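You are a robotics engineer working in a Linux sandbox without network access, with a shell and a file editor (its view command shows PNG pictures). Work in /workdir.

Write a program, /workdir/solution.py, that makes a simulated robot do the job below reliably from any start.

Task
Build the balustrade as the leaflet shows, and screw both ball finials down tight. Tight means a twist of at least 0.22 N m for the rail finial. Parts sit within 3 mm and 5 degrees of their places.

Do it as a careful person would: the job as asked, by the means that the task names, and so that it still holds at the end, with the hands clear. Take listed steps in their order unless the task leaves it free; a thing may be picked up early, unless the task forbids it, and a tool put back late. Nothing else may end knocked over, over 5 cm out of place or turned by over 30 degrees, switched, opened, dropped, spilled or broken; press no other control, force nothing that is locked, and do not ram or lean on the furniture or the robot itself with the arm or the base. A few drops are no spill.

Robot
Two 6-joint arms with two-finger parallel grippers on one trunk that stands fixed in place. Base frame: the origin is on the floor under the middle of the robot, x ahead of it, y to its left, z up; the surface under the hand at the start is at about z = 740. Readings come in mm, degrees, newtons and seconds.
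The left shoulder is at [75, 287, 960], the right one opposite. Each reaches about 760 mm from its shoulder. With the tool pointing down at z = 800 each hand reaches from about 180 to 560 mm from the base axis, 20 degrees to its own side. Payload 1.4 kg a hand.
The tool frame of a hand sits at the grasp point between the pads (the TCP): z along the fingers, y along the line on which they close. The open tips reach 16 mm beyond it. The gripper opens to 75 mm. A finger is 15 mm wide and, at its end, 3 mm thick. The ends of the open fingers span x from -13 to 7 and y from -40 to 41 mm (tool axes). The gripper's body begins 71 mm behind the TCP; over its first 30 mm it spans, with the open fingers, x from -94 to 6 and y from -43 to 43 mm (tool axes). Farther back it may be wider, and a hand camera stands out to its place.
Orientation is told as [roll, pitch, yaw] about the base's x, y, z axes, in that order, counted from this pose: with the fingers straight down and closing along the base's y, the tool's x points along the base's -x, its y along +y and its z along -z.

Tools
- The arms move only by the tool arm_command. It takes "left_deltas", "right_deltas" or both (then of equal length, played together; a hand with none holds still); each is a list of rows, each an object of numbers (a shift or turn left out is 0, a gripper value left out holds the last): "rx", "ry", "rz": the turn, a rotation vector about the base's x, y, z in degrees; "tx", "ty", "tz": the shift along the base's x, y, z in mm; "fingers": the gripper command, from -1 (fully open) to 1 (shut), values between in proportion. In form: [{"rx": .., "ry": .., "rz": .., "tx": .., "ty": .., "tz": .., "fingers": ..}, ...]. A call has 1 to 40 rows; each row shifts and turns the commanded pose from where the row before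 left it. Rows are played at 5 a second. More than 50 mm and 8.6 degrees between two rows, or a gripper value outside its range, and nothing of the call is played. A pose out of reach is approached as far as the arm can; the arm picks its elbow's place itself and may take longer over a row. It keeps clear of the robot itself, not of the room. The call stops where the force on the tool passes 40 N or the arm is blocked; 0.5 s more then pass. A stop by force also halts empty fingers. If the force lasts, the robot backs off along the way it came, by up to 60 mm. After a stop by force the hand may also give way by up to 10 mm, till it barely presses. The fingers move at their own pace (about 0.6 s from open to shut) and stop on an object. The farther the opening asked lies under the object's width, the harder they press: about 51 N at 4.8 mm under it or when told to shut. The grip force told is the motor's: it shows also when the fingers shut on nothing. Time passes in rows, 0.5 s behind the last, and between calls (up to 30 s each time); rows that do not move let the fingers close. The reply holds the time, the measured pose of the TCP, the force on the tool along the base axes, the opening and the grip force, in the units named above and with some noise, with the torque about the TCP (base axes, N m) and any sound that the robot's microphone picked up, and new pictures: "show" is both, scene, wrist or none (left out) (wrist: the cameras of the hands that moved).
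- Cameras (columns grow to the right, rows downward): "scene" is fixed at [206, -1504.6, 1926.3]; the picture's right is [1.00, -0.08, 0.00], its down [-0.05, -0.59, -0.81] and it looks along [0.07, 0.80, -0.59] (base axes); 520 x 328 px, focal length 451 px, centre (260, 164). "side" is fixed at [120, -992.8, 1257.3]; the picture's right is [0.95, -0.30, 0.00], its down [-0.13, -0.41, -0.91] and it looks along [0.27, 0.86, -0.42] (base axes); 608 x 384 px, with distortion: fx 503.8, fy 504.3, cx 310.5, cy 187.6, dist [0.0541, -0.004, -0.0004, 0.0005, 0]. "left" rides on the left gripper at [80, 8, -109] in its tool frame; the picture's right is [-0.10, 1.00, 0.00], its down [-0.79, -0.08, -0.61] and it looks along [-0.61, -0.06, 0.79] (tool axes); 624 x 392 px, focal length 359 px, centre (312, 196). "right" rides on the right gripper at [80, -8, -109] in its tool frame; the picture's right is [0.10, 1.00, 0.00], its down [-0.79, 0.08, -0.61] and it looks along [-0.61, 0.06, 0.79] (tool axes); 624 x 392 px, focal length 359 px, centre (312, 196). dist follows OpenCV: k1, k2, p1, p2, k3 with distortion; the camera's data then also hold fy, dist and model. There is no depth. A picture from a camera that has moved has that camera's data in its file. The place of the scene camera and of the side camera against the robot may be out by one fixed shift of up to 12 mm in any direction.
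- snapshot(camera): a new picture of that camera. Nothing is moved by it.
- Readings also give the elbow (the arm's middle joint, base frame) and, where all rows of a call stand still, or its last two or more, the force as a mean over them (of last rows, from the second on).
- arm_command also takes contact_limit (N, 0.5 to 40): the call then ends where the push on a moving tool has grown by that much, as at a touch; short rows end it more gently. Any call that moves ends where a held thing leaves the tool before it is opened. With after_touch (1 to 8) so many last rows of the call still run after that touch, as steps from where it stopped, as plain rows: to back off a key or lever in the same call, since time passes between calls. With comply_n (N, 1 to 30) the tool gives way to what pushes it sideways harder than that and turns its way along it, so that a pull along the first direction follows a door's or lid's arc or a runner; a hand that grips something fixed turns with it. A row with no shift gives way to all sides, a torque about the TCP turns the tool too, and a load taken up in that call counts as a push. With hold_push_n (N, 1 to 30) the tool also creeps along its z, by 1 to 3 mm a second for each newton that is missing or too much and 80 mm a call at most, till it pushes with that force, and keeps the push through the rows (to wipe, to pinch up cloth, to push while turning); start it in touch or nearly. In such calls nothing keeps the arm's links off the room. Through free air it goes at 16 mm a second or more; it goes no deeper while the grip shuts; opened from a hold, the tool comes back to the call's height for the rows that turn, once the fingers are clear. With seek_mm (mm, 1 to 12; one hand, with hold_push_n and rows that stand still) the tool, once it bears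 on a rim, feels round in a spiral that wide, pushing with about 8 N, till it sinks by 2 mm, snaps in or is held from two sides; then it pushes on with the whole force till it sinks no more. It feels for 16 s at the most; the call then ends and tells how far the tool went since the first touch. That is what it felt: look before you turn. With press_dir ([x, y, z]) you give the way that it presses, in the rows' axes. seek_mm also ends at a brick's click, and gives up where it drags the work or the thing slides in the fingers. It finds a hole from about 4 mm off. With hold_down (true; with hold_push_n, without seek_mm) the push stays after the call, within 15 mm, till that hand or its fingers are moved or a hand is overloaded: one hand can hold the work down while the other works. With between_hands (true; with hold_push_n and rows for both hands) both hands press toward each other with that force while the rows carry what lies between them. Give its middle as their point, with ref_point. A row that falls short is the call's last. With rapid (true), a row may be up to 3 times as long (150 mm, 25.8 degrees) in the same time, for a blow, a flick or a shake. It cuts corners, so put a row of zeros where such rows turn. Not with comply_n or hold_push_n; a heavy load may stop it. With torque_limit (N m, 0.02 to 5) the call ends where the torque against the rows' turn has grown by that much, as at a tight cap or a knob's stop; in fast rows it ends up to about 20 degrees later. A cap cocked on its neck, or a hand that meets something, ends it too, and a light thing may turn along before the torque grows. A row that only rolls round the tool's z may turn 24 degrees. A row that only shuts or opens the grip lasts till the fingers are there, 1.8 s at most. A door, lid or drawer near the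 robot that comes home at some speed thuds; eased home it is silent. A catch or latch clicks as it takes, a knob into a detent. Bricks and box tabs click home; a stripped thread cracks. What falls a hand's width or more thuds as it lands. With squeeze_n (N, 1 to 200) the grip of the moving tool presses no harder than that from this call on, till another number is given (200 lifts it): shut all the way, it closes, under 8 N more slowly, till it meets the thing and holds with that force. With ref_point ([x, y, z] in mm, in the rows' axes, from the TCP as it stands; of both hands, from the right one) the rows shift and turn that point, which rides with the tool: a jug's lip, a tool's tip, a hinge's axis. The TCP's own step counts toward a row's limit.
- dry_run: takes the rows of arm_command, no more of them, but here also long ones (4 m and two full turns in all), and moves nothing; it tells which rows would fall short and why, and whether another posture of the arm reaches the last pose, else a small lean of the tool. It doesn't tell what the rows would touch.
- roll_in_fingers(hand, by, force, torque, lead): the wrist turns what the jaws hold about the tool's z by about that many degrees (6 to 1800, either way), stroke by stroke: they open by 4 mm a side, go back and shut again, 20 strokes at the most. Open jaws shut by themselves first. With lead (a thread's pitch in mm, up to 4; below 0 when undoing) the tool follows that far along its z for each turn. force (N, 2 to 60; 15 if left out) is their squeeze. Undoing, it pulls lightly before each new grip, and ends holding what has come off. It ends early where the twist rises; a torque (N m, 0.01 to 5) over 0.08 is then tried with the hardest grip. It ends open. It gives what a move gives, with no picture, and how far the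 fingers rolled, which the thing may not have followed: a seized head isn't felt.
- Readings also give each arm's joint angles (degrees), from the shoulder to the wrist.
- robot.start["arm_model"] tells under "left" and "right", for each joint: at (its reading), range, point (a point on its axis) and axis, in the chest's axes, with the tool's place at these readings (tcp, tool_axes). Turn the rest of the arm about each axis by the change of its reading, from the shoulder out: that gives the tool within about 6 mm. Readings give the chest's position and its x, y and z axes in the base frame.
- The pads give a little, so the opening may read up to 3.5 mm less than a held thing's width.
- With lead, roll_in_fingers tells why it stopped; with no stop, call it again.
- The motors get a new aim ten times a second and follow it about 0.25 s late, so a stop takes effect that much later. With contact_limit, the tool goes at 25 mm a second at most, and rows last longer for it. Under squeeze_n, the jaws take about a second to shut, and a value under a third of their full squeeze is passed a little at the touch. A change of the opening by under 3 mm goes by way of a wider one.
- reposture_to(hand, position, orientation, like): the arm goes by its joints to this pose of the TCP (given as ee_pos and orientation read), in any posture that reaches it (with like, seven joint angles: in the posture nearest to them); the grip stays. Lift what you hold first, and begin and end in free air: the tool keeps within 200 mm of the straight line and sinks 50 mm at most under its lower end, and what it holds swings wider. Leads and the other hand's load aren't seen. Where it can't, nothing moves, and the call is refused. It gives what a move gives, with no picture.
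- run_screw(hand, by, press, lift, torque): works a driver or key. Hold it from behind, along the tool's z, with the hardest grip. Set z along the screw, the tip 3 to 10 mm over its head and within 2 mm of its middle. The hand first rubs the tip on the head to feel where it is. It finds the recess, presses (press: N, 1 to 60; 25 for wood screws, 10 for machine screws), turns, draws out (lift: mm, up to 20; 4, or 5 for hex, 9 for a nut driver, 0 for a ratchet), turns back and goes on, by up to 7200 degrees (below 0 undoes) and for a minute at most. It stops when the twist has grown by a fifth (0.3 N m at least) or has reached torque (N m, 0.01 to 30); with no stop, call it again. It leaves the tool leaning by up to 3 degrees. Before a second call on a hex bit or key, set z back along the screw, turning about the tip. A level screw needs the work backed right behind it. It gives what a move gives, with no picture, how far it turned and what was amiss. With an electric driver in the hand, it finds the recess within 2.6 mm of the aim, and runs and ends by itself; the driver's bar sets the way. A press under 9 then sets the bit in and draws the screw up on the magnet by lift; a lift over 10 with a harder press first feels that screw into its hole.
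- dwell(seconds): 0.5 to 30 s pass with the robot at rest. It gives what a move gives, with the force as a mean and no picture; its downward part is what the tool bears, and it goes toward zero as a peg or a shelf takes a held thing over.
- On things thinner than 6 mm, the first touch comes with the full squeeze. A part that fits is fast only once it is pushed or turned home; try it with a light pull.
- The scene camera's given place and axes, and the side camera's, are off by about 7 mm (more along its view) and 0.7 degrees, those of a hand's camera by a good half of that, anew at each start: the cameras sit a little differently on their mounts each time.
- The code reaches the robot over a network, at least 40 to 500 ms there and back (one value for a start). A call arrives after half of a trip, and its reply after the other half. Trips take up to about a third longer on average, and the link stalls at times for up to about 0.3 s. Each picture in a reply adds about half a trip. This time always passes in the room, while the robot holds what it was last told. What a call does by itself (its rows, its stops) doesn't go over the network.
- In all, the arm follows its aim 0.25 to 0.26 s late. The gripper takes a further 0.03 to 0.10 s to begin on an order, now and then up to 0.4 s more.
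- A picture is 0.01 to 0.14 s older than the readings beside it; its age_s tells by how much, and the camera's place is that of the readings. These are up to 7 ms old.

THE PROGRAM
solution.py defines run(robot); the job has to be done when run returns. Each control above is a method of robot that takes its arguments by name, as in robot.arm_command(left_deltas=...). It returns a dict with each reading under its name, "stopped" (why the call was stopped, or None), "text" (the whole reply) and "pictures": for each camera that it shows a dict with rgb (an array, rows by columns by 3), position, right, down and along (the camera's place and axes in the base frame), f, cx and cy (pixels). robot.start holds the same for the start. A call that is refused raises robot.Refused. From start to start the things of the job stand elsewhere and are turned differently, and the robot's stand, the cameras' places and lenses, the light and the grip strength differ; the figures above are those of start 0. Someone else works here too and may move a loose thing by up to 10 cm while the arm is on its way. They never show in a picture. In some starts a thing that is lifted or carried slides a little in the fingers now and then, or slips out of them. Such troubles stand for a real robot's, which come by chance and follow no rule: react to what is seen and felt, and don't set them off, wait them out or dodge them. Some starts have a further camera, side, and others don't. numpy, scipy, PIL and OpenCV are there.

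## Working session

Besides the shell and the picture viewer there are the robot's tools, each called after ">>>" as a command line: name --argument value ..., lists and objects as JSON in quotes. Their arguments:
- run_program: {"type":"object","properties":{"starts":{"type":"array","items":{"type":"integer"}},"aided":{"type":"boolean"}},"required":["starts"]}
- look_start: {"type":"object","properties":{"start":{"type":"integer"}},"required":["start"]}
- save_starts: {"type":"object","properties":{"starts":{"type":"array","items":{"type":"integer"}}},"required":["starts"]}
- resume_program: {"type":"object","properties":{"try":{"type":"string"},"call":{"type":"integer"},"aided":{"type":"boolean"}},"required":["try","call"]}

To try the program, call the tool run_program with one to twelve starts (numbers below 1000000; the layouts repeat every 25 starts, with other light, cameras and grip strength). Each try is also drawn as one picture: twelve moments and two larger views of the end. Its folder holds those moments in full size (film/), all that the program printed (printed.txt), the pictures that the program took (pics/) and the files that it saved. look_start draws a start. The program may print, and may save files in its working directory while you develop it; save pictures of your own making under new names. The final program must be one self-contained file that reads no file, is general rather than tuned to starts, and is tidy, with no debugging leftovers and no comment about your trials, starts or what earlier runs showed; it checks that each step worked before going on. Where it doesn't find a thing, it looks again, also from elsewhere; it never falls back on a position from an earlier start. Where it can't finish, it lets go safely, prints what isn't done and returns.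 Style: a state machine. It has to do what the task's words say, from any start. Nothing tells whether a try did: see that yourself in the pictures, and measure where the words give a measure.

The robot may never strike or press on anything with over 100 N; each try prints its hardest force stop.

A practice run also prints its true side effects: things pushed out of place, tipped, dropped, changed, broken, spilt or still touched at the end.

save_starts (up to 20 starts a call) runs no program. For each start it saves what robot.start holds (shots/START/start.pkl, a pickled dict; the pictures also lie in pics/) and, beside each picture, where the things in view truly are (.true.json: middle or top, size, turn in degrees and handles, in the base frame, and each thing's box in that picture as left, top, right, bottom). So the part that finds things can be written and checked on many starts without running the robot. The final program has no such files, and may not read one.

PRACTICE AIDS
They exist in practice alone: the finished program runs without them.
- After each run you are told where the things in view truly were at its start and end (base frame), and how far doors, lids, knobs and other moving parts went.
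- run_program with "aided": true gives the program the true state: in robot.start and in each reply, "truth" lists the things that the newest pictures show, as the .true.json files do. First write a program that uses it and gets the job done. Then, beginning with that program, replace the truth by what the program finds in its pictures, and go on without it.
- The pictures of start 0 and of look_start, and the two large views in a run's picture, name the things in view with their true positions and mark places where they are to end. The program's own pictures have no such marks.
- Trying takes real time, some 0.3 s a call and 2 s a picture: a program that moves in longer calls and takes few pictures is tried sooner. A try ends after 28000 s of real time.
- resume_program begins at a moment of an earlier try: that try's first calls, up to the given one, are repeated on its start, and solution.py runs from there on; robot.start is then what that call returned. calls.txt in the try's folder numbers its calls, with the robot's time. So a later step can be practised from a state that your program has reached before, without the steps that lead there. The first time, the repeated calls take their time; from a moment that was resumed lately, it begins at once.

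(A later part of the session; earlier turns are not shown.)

```bash
cd /workdir && cat src/30_arm* src/85_job*
```

```text
# ---------------------------------------------------------------- moving an arm

RANDOM = np.random.default_rng(0)
OPEN, SHUT = -1.0, 1.0


def fingers_for(gap):
    return float(np.clip(1 - 2 * gap / FULL_GAP, OPEN, SHUT))


@dataclass(eq=False)
class View:
    """A hand camera's picture, with the joint readings it was taken at."""
    arm: "Arm"
    rgb: np.ndarray
    focal: float
    joints: np.ndarray
    way: np.ndarray
    surfaces: np.ndarray = None
    slopes: dict = None

    def camera(self):
        return self.arm.build.camera(self.joints, self.way)

    def lens(self, shrink=1):
        rows, columns = np.array(self.rgb.shape[:2]) / shrink
        return np.array([[self.focal / shrink, 0, (columns - 1) / 2], [0, self.focal / shrink, (rows - 1) / 2], [0, 0, 1]])

    def shows(self, ray, margin):
        """Whether a direction in the camera's axes lies in the picture, by this many pixels."""
        return (np.abs(ray[:2]) * self.focal < (self.lens()[:2, 2] - margin) * ray[2]).all()

    def bareness(self):
        """For each cell of the picture, how surely it shows the bench or its furniture."""
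        return self.surfaces[..., 1:5].sum(2)

    def bare_at(self, point):
        """Whether the picture shows nothing but bench where a thing at this point would appear."""
        place, axes = self.camera()
        seen = (point - place) @ axes
        pixels = (seen + 4 * np.vstack([EX, EY, -EX, -EY])) @ self.lens(4).T
        cells = np.clip(np.round(pixels[:, 1::-1] / pixels[:, 2:]), 0, np.array(self.surfaces.shape[:2]) - 1)
        return self.shows(seen, 15) and self.bareness()[tuple(cells.astype(int).T)].min() > 0.7


class Arm:
    """Plans in joint space, and leads the soft joints by as much as their friction holds them back."""

    def __init__(self, robot, name):
        self.robot, self.name, self.build = robot, name, Build(SIDES[name])
        self.other = None
        self.held = None        # the part in the fingers, in tool axes
        self.weight = 0.0       # N that the arm bears of it
        self.shunned = []       # postures in which something has gone wrong
        self.way, self.trim = np.zeros(6), np.zeros(6)
        self.read(robot.start)
        self.command, self.goal = self.joints.copy(), self.joints.copy()

    def read(self, reply):
        self.joints, self.gap = read_joints(reply, self.name), reply[self.name + "_finger_gap"]

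    def note(self, reply):
        self.read(reply)
        self.other.read(reply)
        return reply

    def load(self):
        return self.held.balls() if self.held else ()

    def leaning(self):
        """The side of its backlash on which each joint rests."""
        return np.clip((self.command - self.joints) / 0.5, -1, 1)

    def pose(self):
        return self.build.tool(self.joints, self.leaning())

    def aimed_pose(self):
        return self.build.tool(self.goal)

    def picture(self):
        shot = self.play([self.command], show="wrist")["pictures"][self.name]
        return View(self, shot["rgb"], shot["f"], self.joints, self.leaning())

    def anchor(self):
        """Commands the pose the arm is in, after a call that left the commanded pose unknown."""
        place, axes = IDEAL[self.name].tool(self.joints)
        self.command, self.goal, self.trim = self.joints.copy(), self.joints.copy(), np.zeros(6)
        with suppress(self.robot.Refused):
            self.note(self.robot.reposture_to(
                hand=self.name, position=place.tolist(),
                orientation=Rotation.from_matrix(axes @ TOOL_DOWN).as_euler("xyz", degrees=True).tolist()))

    def play(self, commands, fingers=None, rest=0, **options):
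        """Sends joint commands as rows of tool motion."""
        path = np.vstack([self.command, commands])
        places, axes = IDEAL[self.name].tool(path)
        counts = 1 + np.maximum(norm(np.diff(places, axis=0)) / 46, norm(turn_vector(axes[1:] @ inverse(axes[:-1]))) / 8)
        path = np.vstack([path[0]] + [np.linspace(a, b, int(n) + 1)[1:] for a, b, n in zip(path, path[1:], counts)])
        path = np.vstack([path] + [path[-1]] * rest)
        places, axes = IDEAL[self.name].tool(path)
        steps = np.c_[np.diff(places, axis=0), turn_vector(axes[1:] @ inverse(axes[:-1]))]
        rows = [dict(zip(("tx", "ty", "tz", "rx", "ry", "rz"), step)) for step in steps.tolist()]
        if fingers is not None:
            rows[0]["fingers"] = float(fingers)
        for first in range(0, len(rows), 40):
            reply = self.note(self.robot.arm_command(**{self.name + "_deltas": rows[first:first + 40]}, **options))
            self.command = path[min(first + 40, len(rows))]
            if reply["stopped"] or "out of reach" in reply["text"]:
                self.shunned += [] if "torque_limit" in options else [self.goal]
                self.anchor()
                self.other.anchor()
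                raise Stopped(f"the {self.name} arm was held up: {reply['stopped'] or 'out of reach'}")
        return reply

    def follow(self, goals, push=0.0, **options):
        """Takes the joints through these readings; `push` is a force (N) for the tool to press with."""
        if joint_room(goals).min() < -2:
            raise NoWay(f"the {self.name} arm cannot go that way")
        force, commands = push + self.weight * UP, []
        for goal, burden in zip(goals, self.build.burden(goals)):
            self.way = np.where(np.abs(goal - self.goal) > 0.03, np.sign(goal - self.goal), self.way)
            self.goal = goal
            extra = self.build.jacobian(goal)[:3].T @ force / STIFFNESS if force.any() else 0
            lag = (FRICTION[0] + FRICTION[1] * np.abs(burden)) * self.way + SAG[0] + SAG[1] * burden
            commands.append(goal + lag + self.trim + extra)
        return self.play(np.clip(commands, JOINT_LOW - [0, 0, 6, 0, 0, 0], JOINT_HIGH), **options)

    def slide(self, place, axes=None, step=12.0, **options):
        """A straight move of the tool, `step` mm a row."""
        start, start_axes = self.aimed_pose()
        twist = np.zeros(3) if axes is None else turn_vector(axes @ start_axes.T)
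        shares = np.linspace(0, 1, 2 + int(max(norm(place - start) / step, norm(twist) / 4)))[1:, None]
        return self.follow(self.build.solve(start + shares * (place - start), turn(shares * twist) @ start_axes), **options)

    def settle(self, place, axes, back, tolerance=1.0, tries=4):
        """Comes in from `back` again and again, with the command trimmed each time, until the tool rests on the spot."""
        goal = self.build.solve(place, axes)
        run_up = goal - self.build.solve(place + back, axes)
        way = np.where(run_up < 0, -1.0, 1.0)
        swing = way * np.maximum(0.8 - np.abs(run_up), 0)
        path = (goal - np.outer([1, 1, 1, 0.75, 0.5, 0.25, 0.1, 0], run_up)
                - np.outer([0, 1, 1, 0.5, 0, 0, 0, 0], swing))
        along = unit(back)
        for attempt in range(tries):
            self.follow(path, rest=1)
            miss = self.pose()[0] - place
            if max(norm(miss - miss @ along * along), abs(miss @ along) / 2) < tolerance * max(1, 0.5 + attempt / 2):
                break
            if attempt + 1 < tries:
                self.trim = np.clip(self.trim + (0.7 if attempt == 0 else 0.5) * self.shortfall(), -5, 5)
        return miss

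    def compliance(self):
        """By how many mm the tool gives way to each newton."""
        jacobian = self.build.jacobian(self.joints)[:3]
        return np.radians(1000) * jacobian / STIFFNESS @ jacobian.T

    def shortfall(self):
        return self.goal - self.joints - LASH * self.leaning()

    def grip(self, fingers, **options):
        self.play([self.command], fingers=fingers, **options)
        return self.gap

    def open_to(self, gap):
        return self.grip(fingers_for(gap))

    def relax(self, **options):
        """Takes the pose that the arm is in as its goal, so that it presses on nothing."""
        self.way, self.trim = np.zeros(6), np.zeros(6)
        self.goal = self.joints.copy()
        self.follow(self.goal[None], **options)

    def body(self):
        """Balls that fill this arm as it stands, from the shoulder on."""
        upper = np.linspace(*self.build.chain(self.joints)[0][1:3], 5)[:-1]
        return np.vstack([np.c_[upper, np.full(4, 40)], self.build.balls(self.joints[None], self.gap, self.load())[0]])

    def room(self, joints, solids, gap=None):
        """Clearance of the arm from the solids, the robot's body and the other arm, for each row of joints."""
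        gap = self.gap if gap is None else gap
        balls = self.build.balls(joints, gap, self.load())
        return np.min([clearance(balls, solids), self.room_from_robot(joints, balls, gap), self.room_from_other(balls)], 0)

    def room_from_robot(self, joints, balls, gap):
        """Clearance from the robot's body and the other upper arm, by the raw readings that the robot's guard goes by."""
        guarded = ROBOT_BODY + [cylinder(self.other.build.root + 150 * UP, 62, 300)]
        least = clearance(balls, guarded, 60)
        near = least < 60
        least[near] = clearance(IDEAL[self.name].balls(joints[near], gap + 14, self.load()), guarded, 45) - 2
        return least

    def room_from_other(self, balls):
        least, theirs = np.full(len(balls), 100.0), self.other.body()
        near = np.flatnonzero((norm(balls[:, -8:, None, :3] - theirs[-8:, :3]).min((1, 2)) < 520))
        for size in np.unique(np.ceil(theirs[:, 3] / 14)) if len(near) else ():
            group = theirs[np.ceil(theirs[:, 3] / 14) == size]
            apart = cKDTree(group[:, :3]).query(balls[near, :, :3], distance_upper_bound=150)[0]
            least[near] = np.minimum(least[near], (apart - balls[near, :, 3]).min(1) - group[:, 3].max() - 18)
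        return least

    def travel(self, goal, solids, margin=25.0, gap=None, **options):
        """Moves through free air to a goal in joint space, along the shortest clear curve of many tried."""
        if joint_room(goal) < 0:
            raise NoWay(f"the {self.name} arm does not reach there")
        start, count = self.goal, 900
        options["fingers"] = None if gap is None else fingers_for(gap)
        s = np.linspace(0, 1, 41)[:, None]
        weights = np.c_[(1 - s) ** 3, 3 * s * (1 - s) ** 2, 3 * s * s * (1 - s), s ** 3]
        bend = (RANDOM.normal(size=(count, 1, 6)) + 0.7 * RANDOM.normal(size=(count, 2, 6))) * [14, 18, 18, 22, 18, 24]
        bend = (bend + [0, -14, -16, 10, 0, 0]) * np.linspace(0, 1.8, count)[:, None, None]
        shares = RANDOM.uniform([-0.1, 0.5], [0.5, 1.1], (count, 2))[..., None]
        shares[0, :, 0] = 1 / 3, 2 / 3
        inner = np.clip(start + shares * (goal - start) + bend, JOINT_LOW + 2, JOINT_HIGH - 2)
        curves = weights @ np.concatenate([np.tile(start, (count, 1, 1)), inner, np.tile(goal, (count, 1, 1))], 1)
        ends = self.room(np.array([start, goal]), solids, gap) - 1
        for batch in np.split(curves, [1, 10] + list(range(40, count, 60))):
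            places = self.build.chain(batch)[0][6]
            gone = np.c_[np.zeros(len(batch)), np.cumsum(norm(np.diff(places, axis=1)), axis=1)]
            needed = np.minimum(margin, np.minimum(ends[0] + 0.25 * gone, ends[1] + 0.25 * (gone[:, -1:] - gone)))
            clear = (self.room(batch.reshape(-1, 6), solids, gap).reshape(gone.shape) >= needed).all(1)
            if clear.any():
                return self.run_along(batch[np.argmin(np.where(clear, gone[:, -1], np.inf))], **options)
        raise NoWay(f"the {self.name} arm finds no clear way")

    def run_along(self, curve, **options):
        places, axes = self.build.tool(curve)
        rows = np.max([norm(np.diff(places, axis=0)) / 42, norm(turn_vector(axes[1:] @ inverse(axes[:-1]))) / 7.3,
                       np.abs(np.diff(curve, axis=0)).max(1) / 8], axis=0)
        rows *= 1 + np.maximum(-38 - curve[1:, 2], 0) / 14     # a stretched elbow magnifies the force reading
        rows = np.r_[0, np.cumsum(rows + 1e-6)]
        t = np.linspace(0, 1, int(1.2 * rows[-1]) + 3)[1:]
        eased = (0.6 * t + 0.4 * t * t * (3 - 2 * t)) * rows[-1]
        self.trim = np.zeros(6)
        self.follow(np.column_stack([np.interp(eased, rows, joint) for joint in curve.T]), **options)
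        if norm(self.pose()[0] - places[-1]) > 25:
            self.shunned.append(self.goal)
            self.relax()
            raise Trouble(f"something is in the {self.name} arm's way")

    def viewpoints(self, target, distances, spots, solids, margin=25.0):
        """Clear poses from which the camera has the target at one of these spots (tangents off its axis)."""
        radial = heading(target - self.build.root)
        azimuth, lean, distance, spot = (grid.ravel() for grid in np.meshgrid(
            radial + np.arange(-100, 101, 12.5), np.arange(-20, 71, 10), distances, np.arange(len(spots))))
        axes = tool_axes(azimuth, lean)
        sight = apply(axes @ self.build.camera_axes, unit(np.c_[spots, np.ones(len(spots))])[spot])
        eye = target - sight * distance[:, None]
        joints = self.build.solve(eye - axes @ self.build.camera_place, axes)
        keep = np.flatnonzero(joint_room(joints) > 5)
        keep = keep[self.room(joints[keep], solids, 0) > margin]
        return joints[keep], eye[keep]


# ---------------------------------------------------------------- the state machine

class State(Enum):
    SURVEY = auto()
    TAKE_STOCK = auto()
    SEARCH = auto()
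    PLACE_BASE = auto()
    CHOOSE = auto()
    PICK = auto()
    SET_DOWN = auto()
    FIT = auto()
    CHECK = auto()
    TIGHTEN = auto()
    RECOVER = auto()
    FINISH = auto()
    DONE = auto()


class Job:
    """Each state is the method of its name, and returns the next state."""

    PATIENCE = 60       # changes of state allowed between two finished seats
    MOST_PULLS = 14

    def __init__(self, robot):
        self.robot, self.arms = robot, [Arm(robot, name) for name in SIDES]
        self.arms[0].other, self.arms[1].other = self.arms[1], self.arms[0]
        self.scene = Scene(self.arms)
        self.planner, self.towing, self.lookout = Planner(self.scene), Towing(self.scene), Lookout(self.scene)
        self.hands = Hands(self.scene, self.planner, self.lookout)
        self.state, self.patience = State.SURVEY, self.PATIENCE
        self.seat = self.move = self.inspected = None
        self.hint = np.array([350.0, 0, TABLE_Z])       # where to begin looking for what is missing
        self.searches = self.pulls = self.attempts = 0

    def advance(self):
        try:
            self.state = getattr(self, self.state.name.lower())()
        except (Trouble, self.robot.Refused) as trouble:
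            print(f"Trouble: {trouble}.")
            self.state = State.RECOVER
        self.patience -= 1
        if self.patience < 0 and self.state is not State.DONE:
            self.state = State.FINISH

    def survey(self):
        for arm in self.arms:
            arm.anchor()
        self.lookout.survey()
        return State.TAKE_STOCK

    def take_stock(self):
        scene = self.scene
        if not scene.base:
            return State.SEARCH
        for seat in scene.open_seats():
            if seat.tried and seat.kind != "finial" and self.sits(scene.occupant(seat), seat):
                self.fill(seat)
        self.seat = next((seat for seat in scene.seats if seat.kind == "finial" and seat.filled and not seat.tight), None)
        if self.seat:
            return State.TIGHTEN
        if not scene.open_seats():
            return State.FINISH
        if not scene.loose(scene.next_seat().kind) or (scene.missing() and self.searches < 6):
            return State.SEARCH
        awkward = self.towing.awkwardness(scene.base.pose[None])[0] > 0
        return State.PLACE_BASE if awkward and self.pulls < self.MOST_PULLS else State.CHOOSE

    def search(self):
        self.searches += 1
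        self.patience += 1.5
        if not self.lookout.search(self.hint):
            self.scene.floor.searched[:] = False
            self.patience -= 20
        self.scene.fit_furniture()
        return State.TAKE_STOCK

    def place_base(self):
        self.pulls += 1
        self.hands.look_at_base(1)
        pull, blockers = self.towing.next_pull()
        self.patience = self.PATIENCE
        if blockers:
            self.move = self.planner.removal(blockers[0], self.scene.base.footing())
            return State.PICK
        if not pull:
            return State.CHOOSE
        self.hands.tow(*pull)
        return State.TAKE_STOCK

    def choose(self):
        """Takes a close look at the next part, and then plans its move."""
        scene = self.scene
        self.seat = scene.next_seat()
        inspected, self.inspected = self.inspected, None
        for part in scene.loose(self.seat.kind):
            if part.marks == inspected:
                self.move = self.planner.route(part, self.seat)
                return State.PICK
        part, before = self.planner.part_for(self.seat), scene.chart.pictures
        for mark in part.marks:
            if mark in scene.chart.marks:
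                self.lookout.inspect(scene.chart.value(mark))
        for mark in part.marks:
            mark.credit -= 1.0 * (mark.seen <= before)
        if min(mark.seen for mark in part.marks) > before:
            self.inspected = part.marks
        else:
            self.lose_track(part.centre)
        if part.kind == "rail":
            scene.fit_furniture()
        return State.TAKE_STOCK

    def pick(self):
        self.attempts = 0
        self.hands.pick(self.move)
        return State.SET_DOWN if self.move.rest else State.FIT

    def set_down(self):
        self.hands.set_down(self.move)
        return State.TAKE_STOCK

    def fit(self):
        self.attempts += 1
        way = self.planner.way_in(self.move.arm, self.seat)
        if way is None or self.attempts > 5:
            self.move.arm.shunned.append(self.move.arm.build.solve(*hand_pose(self.move.part, self.move.grip)))
            return State.SET_DOWN
        return State.CHECK if self.hands.fit(self.move.arm, self.seat, *way, helped=self.attempts > 1) else State.FIT

    def sits(self, part, seat, higher=0.0):
        return bool(part) and min(mark.seen for mark in part.marks) >= 0 and -4 < part.centre[2] - TABLE_Z - seat.z < 4 + higher

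    def look_at(self, seat):
        """The part that is seen on a seat's line, if any is in three tries."""
        scene, before = self.scene, self.scene.chart.pictures
        for _ in range(3):
            for _, point, _ in scene.base.seated(seat).landmarks()[:1 + (seat.kind == "rail")]:
                self.lookout.inspect(point, 35, across=scene.base.axes[:, 0])
            part = scene.occupant(seat)
            if part and min(mark.seen for mark in part.marks) > before:
                return part

    def fill(self, seat):
        seat.filled, self.patience = True, self.PATIENCE
        print(f"Step {seat.step}: the {seat.kind} is in place.")

    def check(self):
        """A part that was felt to go in counts as seated, unless it is seen to hang higher."""
        part = self.look_at(self.seat)
        if part and not self.sits(part, self.seat, (THREAD_LENGTH + 2) * (self.seat.kind == "finial")):
            raise Trouble(f"the {self.seat.kind} is not down in its seat")
        self.fill(self.seat)
        return State.TAKE_STOCK

    def tighten(self):
        part = self.scene.occupant(self.seat) or self.look_at(self.seat)
        if not part:
            self.seat.filled = False
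            raise Trouble("the finial is not on its stud")
        tight = self.hands.tighten(self.seat, part)
        part = self.look_at(self.seat)
        if not tight or (part and not self.sits(part, self.seat)):
            raise Trouble("the finial is not tight yet")
        self.seat.tight, self.patience = True, self.PATIENCE
        return State.TAKE_STOCK

    def lose_track(self, place):
        self.hint, self.searches = place, 0
        self.scene.floor.searched[:] = False

    def recover(self):
        self.inspected = None
        for arm in self.arms:
            lost = arm.held and not width_fits(arm.held.kind, arm.grip(SHUT))
            if lost:
                self.lose_track(arm.pose()[0])
                self.scene.let_go(arm)
            self.hands.withdraw(arm)
            if lost:
                self.lookout.inspect(self.hint * FLAT + (TABLE_Z + 50) * UP, 50, (260, 330))
        if any(arm.held for arm in self.arms):
            return State.SET_DOWN if self.move.rest else State.FIT
        return State.TAKE_STOCK

    def finish(self):
        for arm in self.arms:
            with suppress(Trouble, self.robot.Refused):
                self.hands.withdraw(arm)
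                if arm.held:
                    self.hands.set_down(self.move)
                self.lookout.park(arm)
        for seat in self.scene.seats:
            if not seat.filled or (seat.kind == "finial" and not seat.tight):
                print(f"Not done: step {seat.step}, the {seat.kind} is not {'tight' if seat.filled else 'in place'}.")
        return State.DONE


def run(robot):
    job = Job(robot)
    while job.state is not State.DONE:
        job.advance()
```

```bash
cd /workdir && cat src/70_planner* src/75_lookout* 
```

```text
# ---------------------------------------------------------------- choosing grips and stances

PAD_SPOTS = ((-2, 1, 0.0), (0.5, 6.5, 0.3), (3, 11, 0.8))   # where on the pads a part may be held (x, z), and the cost
LIFT = 45.0                                                 # the hand comes and goes straight down and up by this much
RELAY_COST = 3.0


@dataclass
class Grips:
    """Ways to hold a kind of part: its middle and its axes in tool axes, and what each way costs."""
    centres: np.ndarray
    axes: np.ndarray
    costs: np.ndarray

    @staticmethod
    def all_for(kind):
        shape = SHAPES[kind]
        leans = np.arange(-85, 86, 5) if shape.reversible or kind == "rail" else np.arange(-175, 181, 5)
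        ways = [(tool_axes(0, lean).T, hold, pad) for lean in leans for hold in shape.holds
                for pad in PAD_SPOTS[:3 if shape.height < 40 or abs(lean) > 30 else 1]]
        return Grips(np.array([[x, 0, z] - hold * axes[:, 2] for axes, hold, (x, z, _) in ways]),
                     np.array([axes for axes, _, _ in ways]), np.array([pad[2] for _, _, pad in ways]))

    @staticmethod
    def only(held):
        return Grips(held.centre[None], held.axes[None], np.zeros(1))


def hand_pose(part, held):
    """Where the tool is when the part that it holds in this way is at this pose."""
    axes = part.axes @ held.axes.T
    return part.centre - axes @ held.centre, axes


def way_out(part, places, axes, rise=LIFT):
    """The shift that takes open fingers up and off a part, square to the line on which they close."""
    solid, closing = part.solid(), axes[..., 1]
    top = part.centre[2] + np.abs(solid.axes[2]) @ solid.half
    return unit(UP - closing[..., 2:] * closing) * np.maximum(rise, top + 28 - places[..., 2:])


@dataclass
class Stances:
    """For each arm and grip, the best way to hold a part at one pose."""
    part: Part
    costs: np.ndarray
    turns: np.ndarray       # of the part about its bore, or end over end
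    drops: np.ndarray       # how far over the pose the hand has to let go


@dataclass
class Move:
    """Which arm takes a part and how, and where it sets it down unless it goes to its seat."""
    arm: Arm
    part: Part
    grip: Part
    rise: float
    rest: Part = None


class Planner:
    def __init__(self, scene):
        self.scene, self.arms = scene, scene.arms

    @staticmethod
    def strain(arm, places, axes, gap, floors, things, margin=0):
        """How awkward each pose of the tool is; infinite where it cannot be taken."""
        joints, costs = arm.build.solve(places, axes), np.full(len(places), np.inf)
        room, least = joint_room(joints), 0.3 if arm.held else 2     # a grip that has been taken has to do
        ok = np.flatnonzero(room > 2 + least)
        balls = arm.build.balls(joints[ok], gap)
        balls[:, 2 * len(FINGER_BALLS):, 3] += 3
        clear = np.min([clearance(balls, floors, 14) + 1.8, clearance(balls, things, 15 + margin) - margin,
                        arm.room_from_robot(joints[ok], balls, gap)], 0)
        stretch = np.maximum(-35 - joints[ok, 2], 0) / 15
        shunned = sum(3 * np.exp(-np.sum(((joints[ok] - posture) / 12) ** 2, 1)) for posture in arm.shunned)
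        costs[ok] = np.where(clear > 1 + least, 5 / np.maximum(clear - 1, least) + 4 / (room[ok] - 2) + stretch + shunned, np.inf)
        return costs

    def stances(self, part, grips, things, rise=LIFT, drops=(0,), wanted=True, step=12, sweep=1, tips=(0,)):
        """Tries the hand all round the part, tipped by each of `tips`; it must be able to turn back by `sweep` steps."""
        turns = (about(2, np.arange(0, 360, 180 if part.kind == "rail" else step))[:, None] @ about(1, tips)).reshape(-1, 3, 3)
        if part.shape.reversible:
            turns = np.concatenate([turns, turns @ about(0, 180)])
        axes = (part.axes @ turns)[:, None] @ inverse(grips.axes)
        upright = np.minimum(np.abs(np.r_[turns[:, :, 2] @ part.axes[2], part.axes[2, 2]]), 1)
        depths = part.shape.height / 2 * upright + part.shape.radius * np.sqrt(1 - upright ** 2)
        raised = np.maximum(depths[:-1] - depths[-1], 0)
        places, floors = part.centre + raised[:, None, None] * UP - apply(axes, grips.centres), self.scene.floors()
        outside, gap = places + way_out(part, places, axes, rise), part.opening
        costs, heights = np.full((2, 2) + axes.shape[:2], np.inf)
        for arm, cost, height, live in zip(self.arms, costs, heights, np.broadcast_to(wanted, (2, len(grips.costs)))):
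            live = live & (axes[..., 2, 2] < -0.25) & (norm(part.centre[:2] - arm.build.root[:2]) < 740)
            above = np.full(live.shape, np.inf)
            above[live] = self.strain(arm, outside[live], axes[live], gap, floors, things, 5)
            for drop in drops:
                live = np.isfinite(above) & np.isinf(cost)
                below = self.strain(arm, places[live] + drop * UP, axes[live], gap, floors, things)
                cost[live], height[live] = np.maximum(above[live], below) + drop / 40, drop
        costs = np.max([np.roll(costs, shift, 1) for shift in range(sweep)], 0) + 3 * norm(turns[:, None, :2, 2])
        heights += raised[:, None]
        best = costs.argmin(1)
        return Stances(part, costs.min(1), turns[best], np.take_along_axis(heights, best[:, None], 1)[:, 0])

    def rise_from(self, part):
        """How far a part has to go up to be free."""
        if not self.scene.on_axis(part.centre):
            return LIFT
        seat = min(self.scene.open_seats(part.kind), key=lambda seat: norm(self.scene.base.point(seat.x, seat.z) - part.centre))
        return max(LIFT, TABLE_Z + seat.hover - part.centre[2])

    def picking(self, part, grips):
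        own = part.solid().shrunk((Part.play - part.play) / 2)
        return self.stances(part, grips, self.scene.things(part.marks) + [own], self.rise_from(part))

    def fitting(self, seat, grips, wanted=True):
        part = self.scene.base.seated(seat)
        drops = [drop for drop in (0, 6, 15, 30, 45, 60, 75) if drop == 0 or seat.z + drop < seat.entry - 14]
        if seat.kind in ("rod", "rail", "finial"):
            drops = drops[:1]
        occupant = self.scene.occupant(seat)
        things = self.scene.things(occupant.marks if occupant else ()) + [part.solid()]
        return self.stances(part, grips, things, seat.hover - seat.z, drops, wanted, sweep=7 if seat.kind == "finial" else 1)

    def rests(self, kind, lying, without=()):
        """Poses, spread over the bare bench, in which a part could be set down."""
        things, shape = self.scene.things(without), SHAPES[kind]
        spots = self.scene.floor.bare_spots()
        spots = spots[(reach_to(spots).min(1) < 560) & (reach_to(spots).min(1) > 230)]
        around = np.c_[spots + 30 * UP, np.full(len(spots), 25)][:, None]
        room = clearance(around, things + self.scene.base.footing() + ROBOT_BODY, 90)
        ranks, chosen = room - 0.25 * np.maximum(reach_to(spots).max(1) - 480, 0), []
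        ranks[room < 20] = -np.inf
        while len(chosen) < (5 if lying else 14) and np.isfinite(ranks).any():
            chosen.append(spots[ranks.argmax()])
            ranks[norm(spots - chosen[-1]) < (130 if lying else 75)] = -np.inf
        if not lying:
            return [Part(kind, spot + shape.height / 2 * UP, np.eye(3)) for spot in chosen]
        tip, height = shape.lying
        parts = [Part(kind, spot + height * UP, about(2, yaw) @ about(1, tip)) for spot in chosen
                 for yaw in np.arange(0, 180 if shape.reversible or kind == "rail" else 360, 45)]
        return [part for part in parts if clearance(part.balls(), things) > 12
                and clearance(part.balls() + [0, 0, 4, 0], self.scene.floors()) > 0]

    def resting(self, rests, grips, without=(), tipped=False, **options):
        """The stances at each of these rests; a part that is set down `tipped` falls into place by itself."""
        things, stances = self.scene.things(without), []
        for rest in rests:
            leeway = tipped * (min(rest.shape.leeway, 15) if rest.tilt > 50 else rest.shape.leeway)
            stances.append(self.stances(rest, grips, things + [rest.solid()], step=20,
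                                        tips=np.unique(leeway * np.linspace(-1, 1, 3 + 2 * (leeway > 20))), **options))
        return stances

    @staticmethod
    def cheapest(start, ends, grips):
        """The least cost from a start to one of the ends, given with their onward costs: cost, end, arm and grip."""
        if not ends:
            return np.inf, None, 0, 0
        totals = np.array([start.costs + end.costs + grips.costs + onward for end, onward in ends])
        end, arm, grip = np.unravel_index(totals.argmin(), totals.shape)
        return totals.min(), ends[end][0], arm, grip

    def move(self, start, grips, arm, grip, rest):
        return Move(self.arms[arm], start.part.turned(start.turns[arm, grip]),
                    Part(start.part.kind, grips.centres[grip], grips.axes[grip]), self.rise_from(start.part), rest)

    def route(self, part, seat):
        """The next move on a part's best way to its seat, by way of rests where one grip cannot do it."""
        grips, long = Grips.all_for(part.kind), part.kind in LONG_KINDS
        start = self.picking(part, grips)
        ready = long or part.tilt < 1
        if ready:
            cost, _, *how = self.cheapest(start, [(self.fitting(seat, grips, np.isfinite(start.costs)), 0)], grips)
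            if cost < 6:
                return self.move(start, grips, *how, None)
        if np.isfinite(start.costs).any():
            finish, relays = self.fitting(seat, grips), []
            for lying in sorted({long, True}):
                rests = self.rests(part.kind, lying, part.marks)
                takes = self.resting(rests, grips, part.marks)
                puts = takes if ready else self.resting(rests, grips, part.marks, tipped=True)
                for _ in range(2):
                    onward = relays + [(finish, 0)] * (long or not lying)
                    relays = relays + [(put, self.cheapest(take, onward, grips)[0] + RELAY_COST) for take, put in zip(takes, puts)]
                    cost, end, *how = self.cheapest(start, relays + [(finish, 0)] * int(ready), grips)
                    if np.isfinite(cost):
                        return self.move(start, grips, *how, None if end is finish else end.part)
        return self.freeing(part)

    def freeing(self, part):
        """A move for a part that the hand cannot get at: a neighbour is taken away, or it is gripped tightly or askew."""
        grips, ranked = Grips.all_for(part.kind), []
        for other in (other for kind in SHAPES for other in self.scene.loose(kind) if other.marks != part.marks):
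            distance = clearance(other.balls(), [part.solid()], 200)
            if distance < 110:
                freed = self.stances(part, grips, self.scene.things(part.marks + other.marks) + [part.solid()])
                ranked.append((min(freed.costs.min(), 20) + distance / 50 + 2 * (other.kind in LONG_KINDS), other))
        for moved in [part, replace(part, play=7.0)] + [
                part.turned(about(2, azimuth) @ about(0, slant)) for slant in (10, -10, 15, -15, 20, -20, 25, -25)
                for azimuth in range(0, 180, 180 if part.kind == "rail" else 45)]:
            ranked.append((6 + self.picking(moved, grips).costs.min() + abs(moved.tilt - part.tilt) / 8 - moved.play / 8, moved))
        for cost, moved in sorted(ranked, key=lambda entry: entry[0]):
            with suppress(Trouble):
                if np.isfinite(cost) and moved.marks == part.marks:
                    return self.removal(moved, ROBOT_BODY, 60)
                if np.isfinite(cost):
                    return self.removal(moved, [part.solid()], 115)
        raise Trouble(f"there is no way to take the {part.kind} to its seat")

    def removal(self, part, avoided, distance=150):
        grips = Grips.all_for(part.kind)
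        start = self.picking(part, grips)
        ends = [(rest, 2.0 * lying) for lying in {part.kind in LONG_KINDS, part.kind in LONG_KINDS or bool(part.tilt > 50)}
                for rest in self.resting(self.rests(part.kind, lying, part.marks), grips, part.marks, wanted=np.isfinite(start.costs))
                if clearance(rest.part.balls(), avoided, 200) > distance]
        cost, end, *how = self.cheapest(start, ends, grips)
        if np.isinf(cost):
            raise Trouble(f"the {part.kind} cannot be moved aside")
        return self.move(start, grips, *how, end.part)

    def with_held(self, arm):
        """The grip that an arm has, as the only one to be tried."""
        return Grips.only(arm.held), np.array([[each is arm] for each in self.arms])

    def way_in(self, arm, seat):
        """How to turn the held part for its seat, and how far over the seat to let go; None if it cannot be done."""
        stances, index = self.fitting(seat, *self.with_held(arm)), (self.arms.index(arm), 0)
        return (stances.turns[index], stances.drops[index]) if np.isfinite(stances.costs[index]) else None

    def way_down(self, move):
        """The pose for setting the held part down, and how far over it to let go: as planned, elsewhere, or where it was."""
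        arm, kind = move.arm, move.part.kind
        (grips, wanted), index = self.with_held(arm), (self.arms.index(arm), 0)
        for rests in ([move.rest] if move.rest else [], self.rests(kind, kind in LONG_KINDS), self.rests(kind, True), [move.part]):
            best = min(self.resting(rests, grips, tipped=True, wanted=wanted, drops=(0, 3, 6, 12)),
                       key=lambda stances: stances.costs[index], default=None)
            if best and np.isfinite(best.costs[index]):
                return best.part.turned(best.turns[index]), best.drops[index]
        raise Trouble(f"there is no place to set the {kind} down")

    def part_for(self, seat):
        """The part that lies best for a seat, with the other seats of its kind in mind."""
        base, seats, parts = self.scene.base, self.scene.open_seats(seat.kind), self.scene.loose(seat.kind)
        far = [np.maximum(reach_to(points), 420) ** 2 for points in ([part.centre for part in parts],
                                                                     [base.point(each.x, 0) for each in seats])]
        hanging = [[self.scene.on_axis(part.centre, [each.x]) for each in seats] for part in parts]
        pairs = linear_sum_assignment((far[0][:, None] + far[1]).min(2) * np.logical_not(hanging))
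        return next((parts[i] for i, j in zip(*pairs) if seats[j] is seat), parts[0])

    def orbit(self, ball, gap):
        """The arm, lean and longest run of azimuths with which a hand can be turned round a ball."""
        floors, things, best = self.scene.floors(), self.scene.things(), (0, None, 0, ())
        for arm in self.arms:
            azimuths = heading(ball - arm.build.root) + np.arange(105, -106, -7)
            for lean in range(0, 61, 5):
                axes = tool_axes(azimuths, lean)
                costs = np.max([self.strain(arm, ball + rise * UP - axes @ [-2, 0, 3], axes, gap, floors, things)
                                for rise in (0, LIFT + 10)], 0)
                edges = np.flatnonzero(np.diff(np.r_[0, costs < 2.3, 0])).reshape(-1, 2)
                for first, last in edges:
                    merit = last - first - lean / 9 - 3 * costs[first:last].mean()
                    if last - first > 5 and (merit > best[0] or not best[1]):
                        best = merit, arm, lean, azimuths[first:last]
        if not best[1]:
            raise Trouble("no hand can be turned round the finial")
        return best[1:]


# ---------------------------------------------------------------- looking round

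PARKED = np.array([70.0, -10, -10, -20, 0, 0])
SURVEY = np.array([[40.0, -10, 15, -10, 5, 0], [25, 0, 20, -25, -40, 105], [-10, 10, 5, -20, -30, 85], [0, 0, 5, -15, 5, 10],
                   [-65, 0, 20, -15, 40, -95], [-30, -5, 25, -35, 45, -100], [-10, 25, -25, -15, 0, -105],
                   [20, 20, -15, -10, 20, -105], [20, 30, -20, -10, 40, -80]])
# The space that things on the bench may fill, as long as nothing is known of them.
UNSEEN = [Solid(np.array([400.0, 0, 850]), (700, 1200, 105)), Solid(np.array([820.0, 0, 900]), (400, 1200, 110))]
PICTURE_SPOTS = ((-0.4, -0.22), (0, -0.28), (0.4, -0.22))     # clear of the fingers


def mirrored(joints, arm):
    return joints * np.where([1, 0, 0, 0, 1, 1], arm.build.side, 1)


class Lookout:
    """Takes the hand cameras to where they see what is asked."""

    def __init__(self, scene):
        self.scene, self.arms = scene, scene.arms

    def look(self, arm):
        return self.scene.absorb(arm.picture())

    def park(self, arm, solids=None):
        goal = mirrored(PARKED, arm)
        if np.abs(arm.goal - goal).max() > 1:
            arm.travel(goal, solids or self.scene.solids())

    def engage(self, arm):
        """Gets the other arm out of this one's way, unless it holds a part."""
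        if not arm.other.held:
            self.park(arm.other)
        return arm

    def survey(self):
        views = []
        for arm in self.arms:
            self.park(arm, UNSEEN)
        for arm in self.arms:
            for joints in mirrored(SURVEY, arm):
                with suppress(Trouble):
                    arm.travel(joints, UNSEEN, 15, gap=0, rest=1)
                    views.append(arm.picture())
            self.park(arm, UNSEEN)
        self.scene.calibrate(views)
        self.scene.fit_furniture()

    def inspect(self, point, slope=65, distances=(170, 230), across=0 * UP):
        """A picture of a point by a free hand, from about this slope and, if that can be, across this direction."""
        solids = self.scene.solids() + ([] if self.scene.base else UNSEEN)
        active = [np.abs(arm.goal - mirrored(PARKED, arm)).max() > 1 for arm in self.arms]
        for index in np.argsort(reach_to(point) - 120 * np.array(active) + RANDOM.normal(0, 25, 2)):
            arm = self.arms[index]
            if arm.held:
                continue
            self.engage(arm)
            for farther in (1, 1.6):
                joints, eyes = arm.viewpoints(point, farther * np.array(distances), PICTURE_SPOTS, solids)
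                if len(joints):
                    costs = (np.abs(joints - arm.goal).max(1) / 70 + self.hindrance(arm, point, eyes, slope, across)
                             + RANDOM.exponential(0.4, len(joints)))
                    for best in np.argsort(costs)[:3]:
                        with suppress(NoWay):
                            arm.travel(joints[best], solids, gap=0, rest=1)
                            return self.look(arm)
        raise NoWay("no camera can be brought to look there")

    def hindrance(self, arm, point, eyes, slope, across):
        sights = unit(eyes - point)
        lines = np.linspace(point + 45 * sights, eyes, 16, axis=1)
        lines = np.concatenate([lines, np.full(lines.shape[:2] + (1,), 4.0)], -1)
        hidden = np.minimum(clearance(lines, self.scene.things() + ROBOT_BODY), arm.room_from_other(lines)) < 2
        return (4 * hidden + np.abs(90 - angle_between(sights, UP) - slope) / 15
                + 2.5 * (unit(sights * FLAT) @ unit(across * FLAT)) ** 2 + norm(eyes - point) / 150)

    def search(self, hint):
        """Looks at the place nearest to the hint where a part could lie unseen; False if there is none left."""
        places = self.scene.floor.hiding_places()
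        places = places[reach_to(places).min(1) < 720]
        known = self.scene.things() + ROBOT_BODY + (self.scene.base.footing() if self.scene.base else [])
        places = places[clearance(np.c_[places, np.zeros(len(places))][:, None], known, 30) > 22]
        if not len(places):
            return False
        place = places[norm((places - hint) * FLAT).argmin()]
        with suppress(NoWay):
            self.inspect(place, 70, (260, 330))
        self.scene.floor.give_up_around(place)
        return True
```

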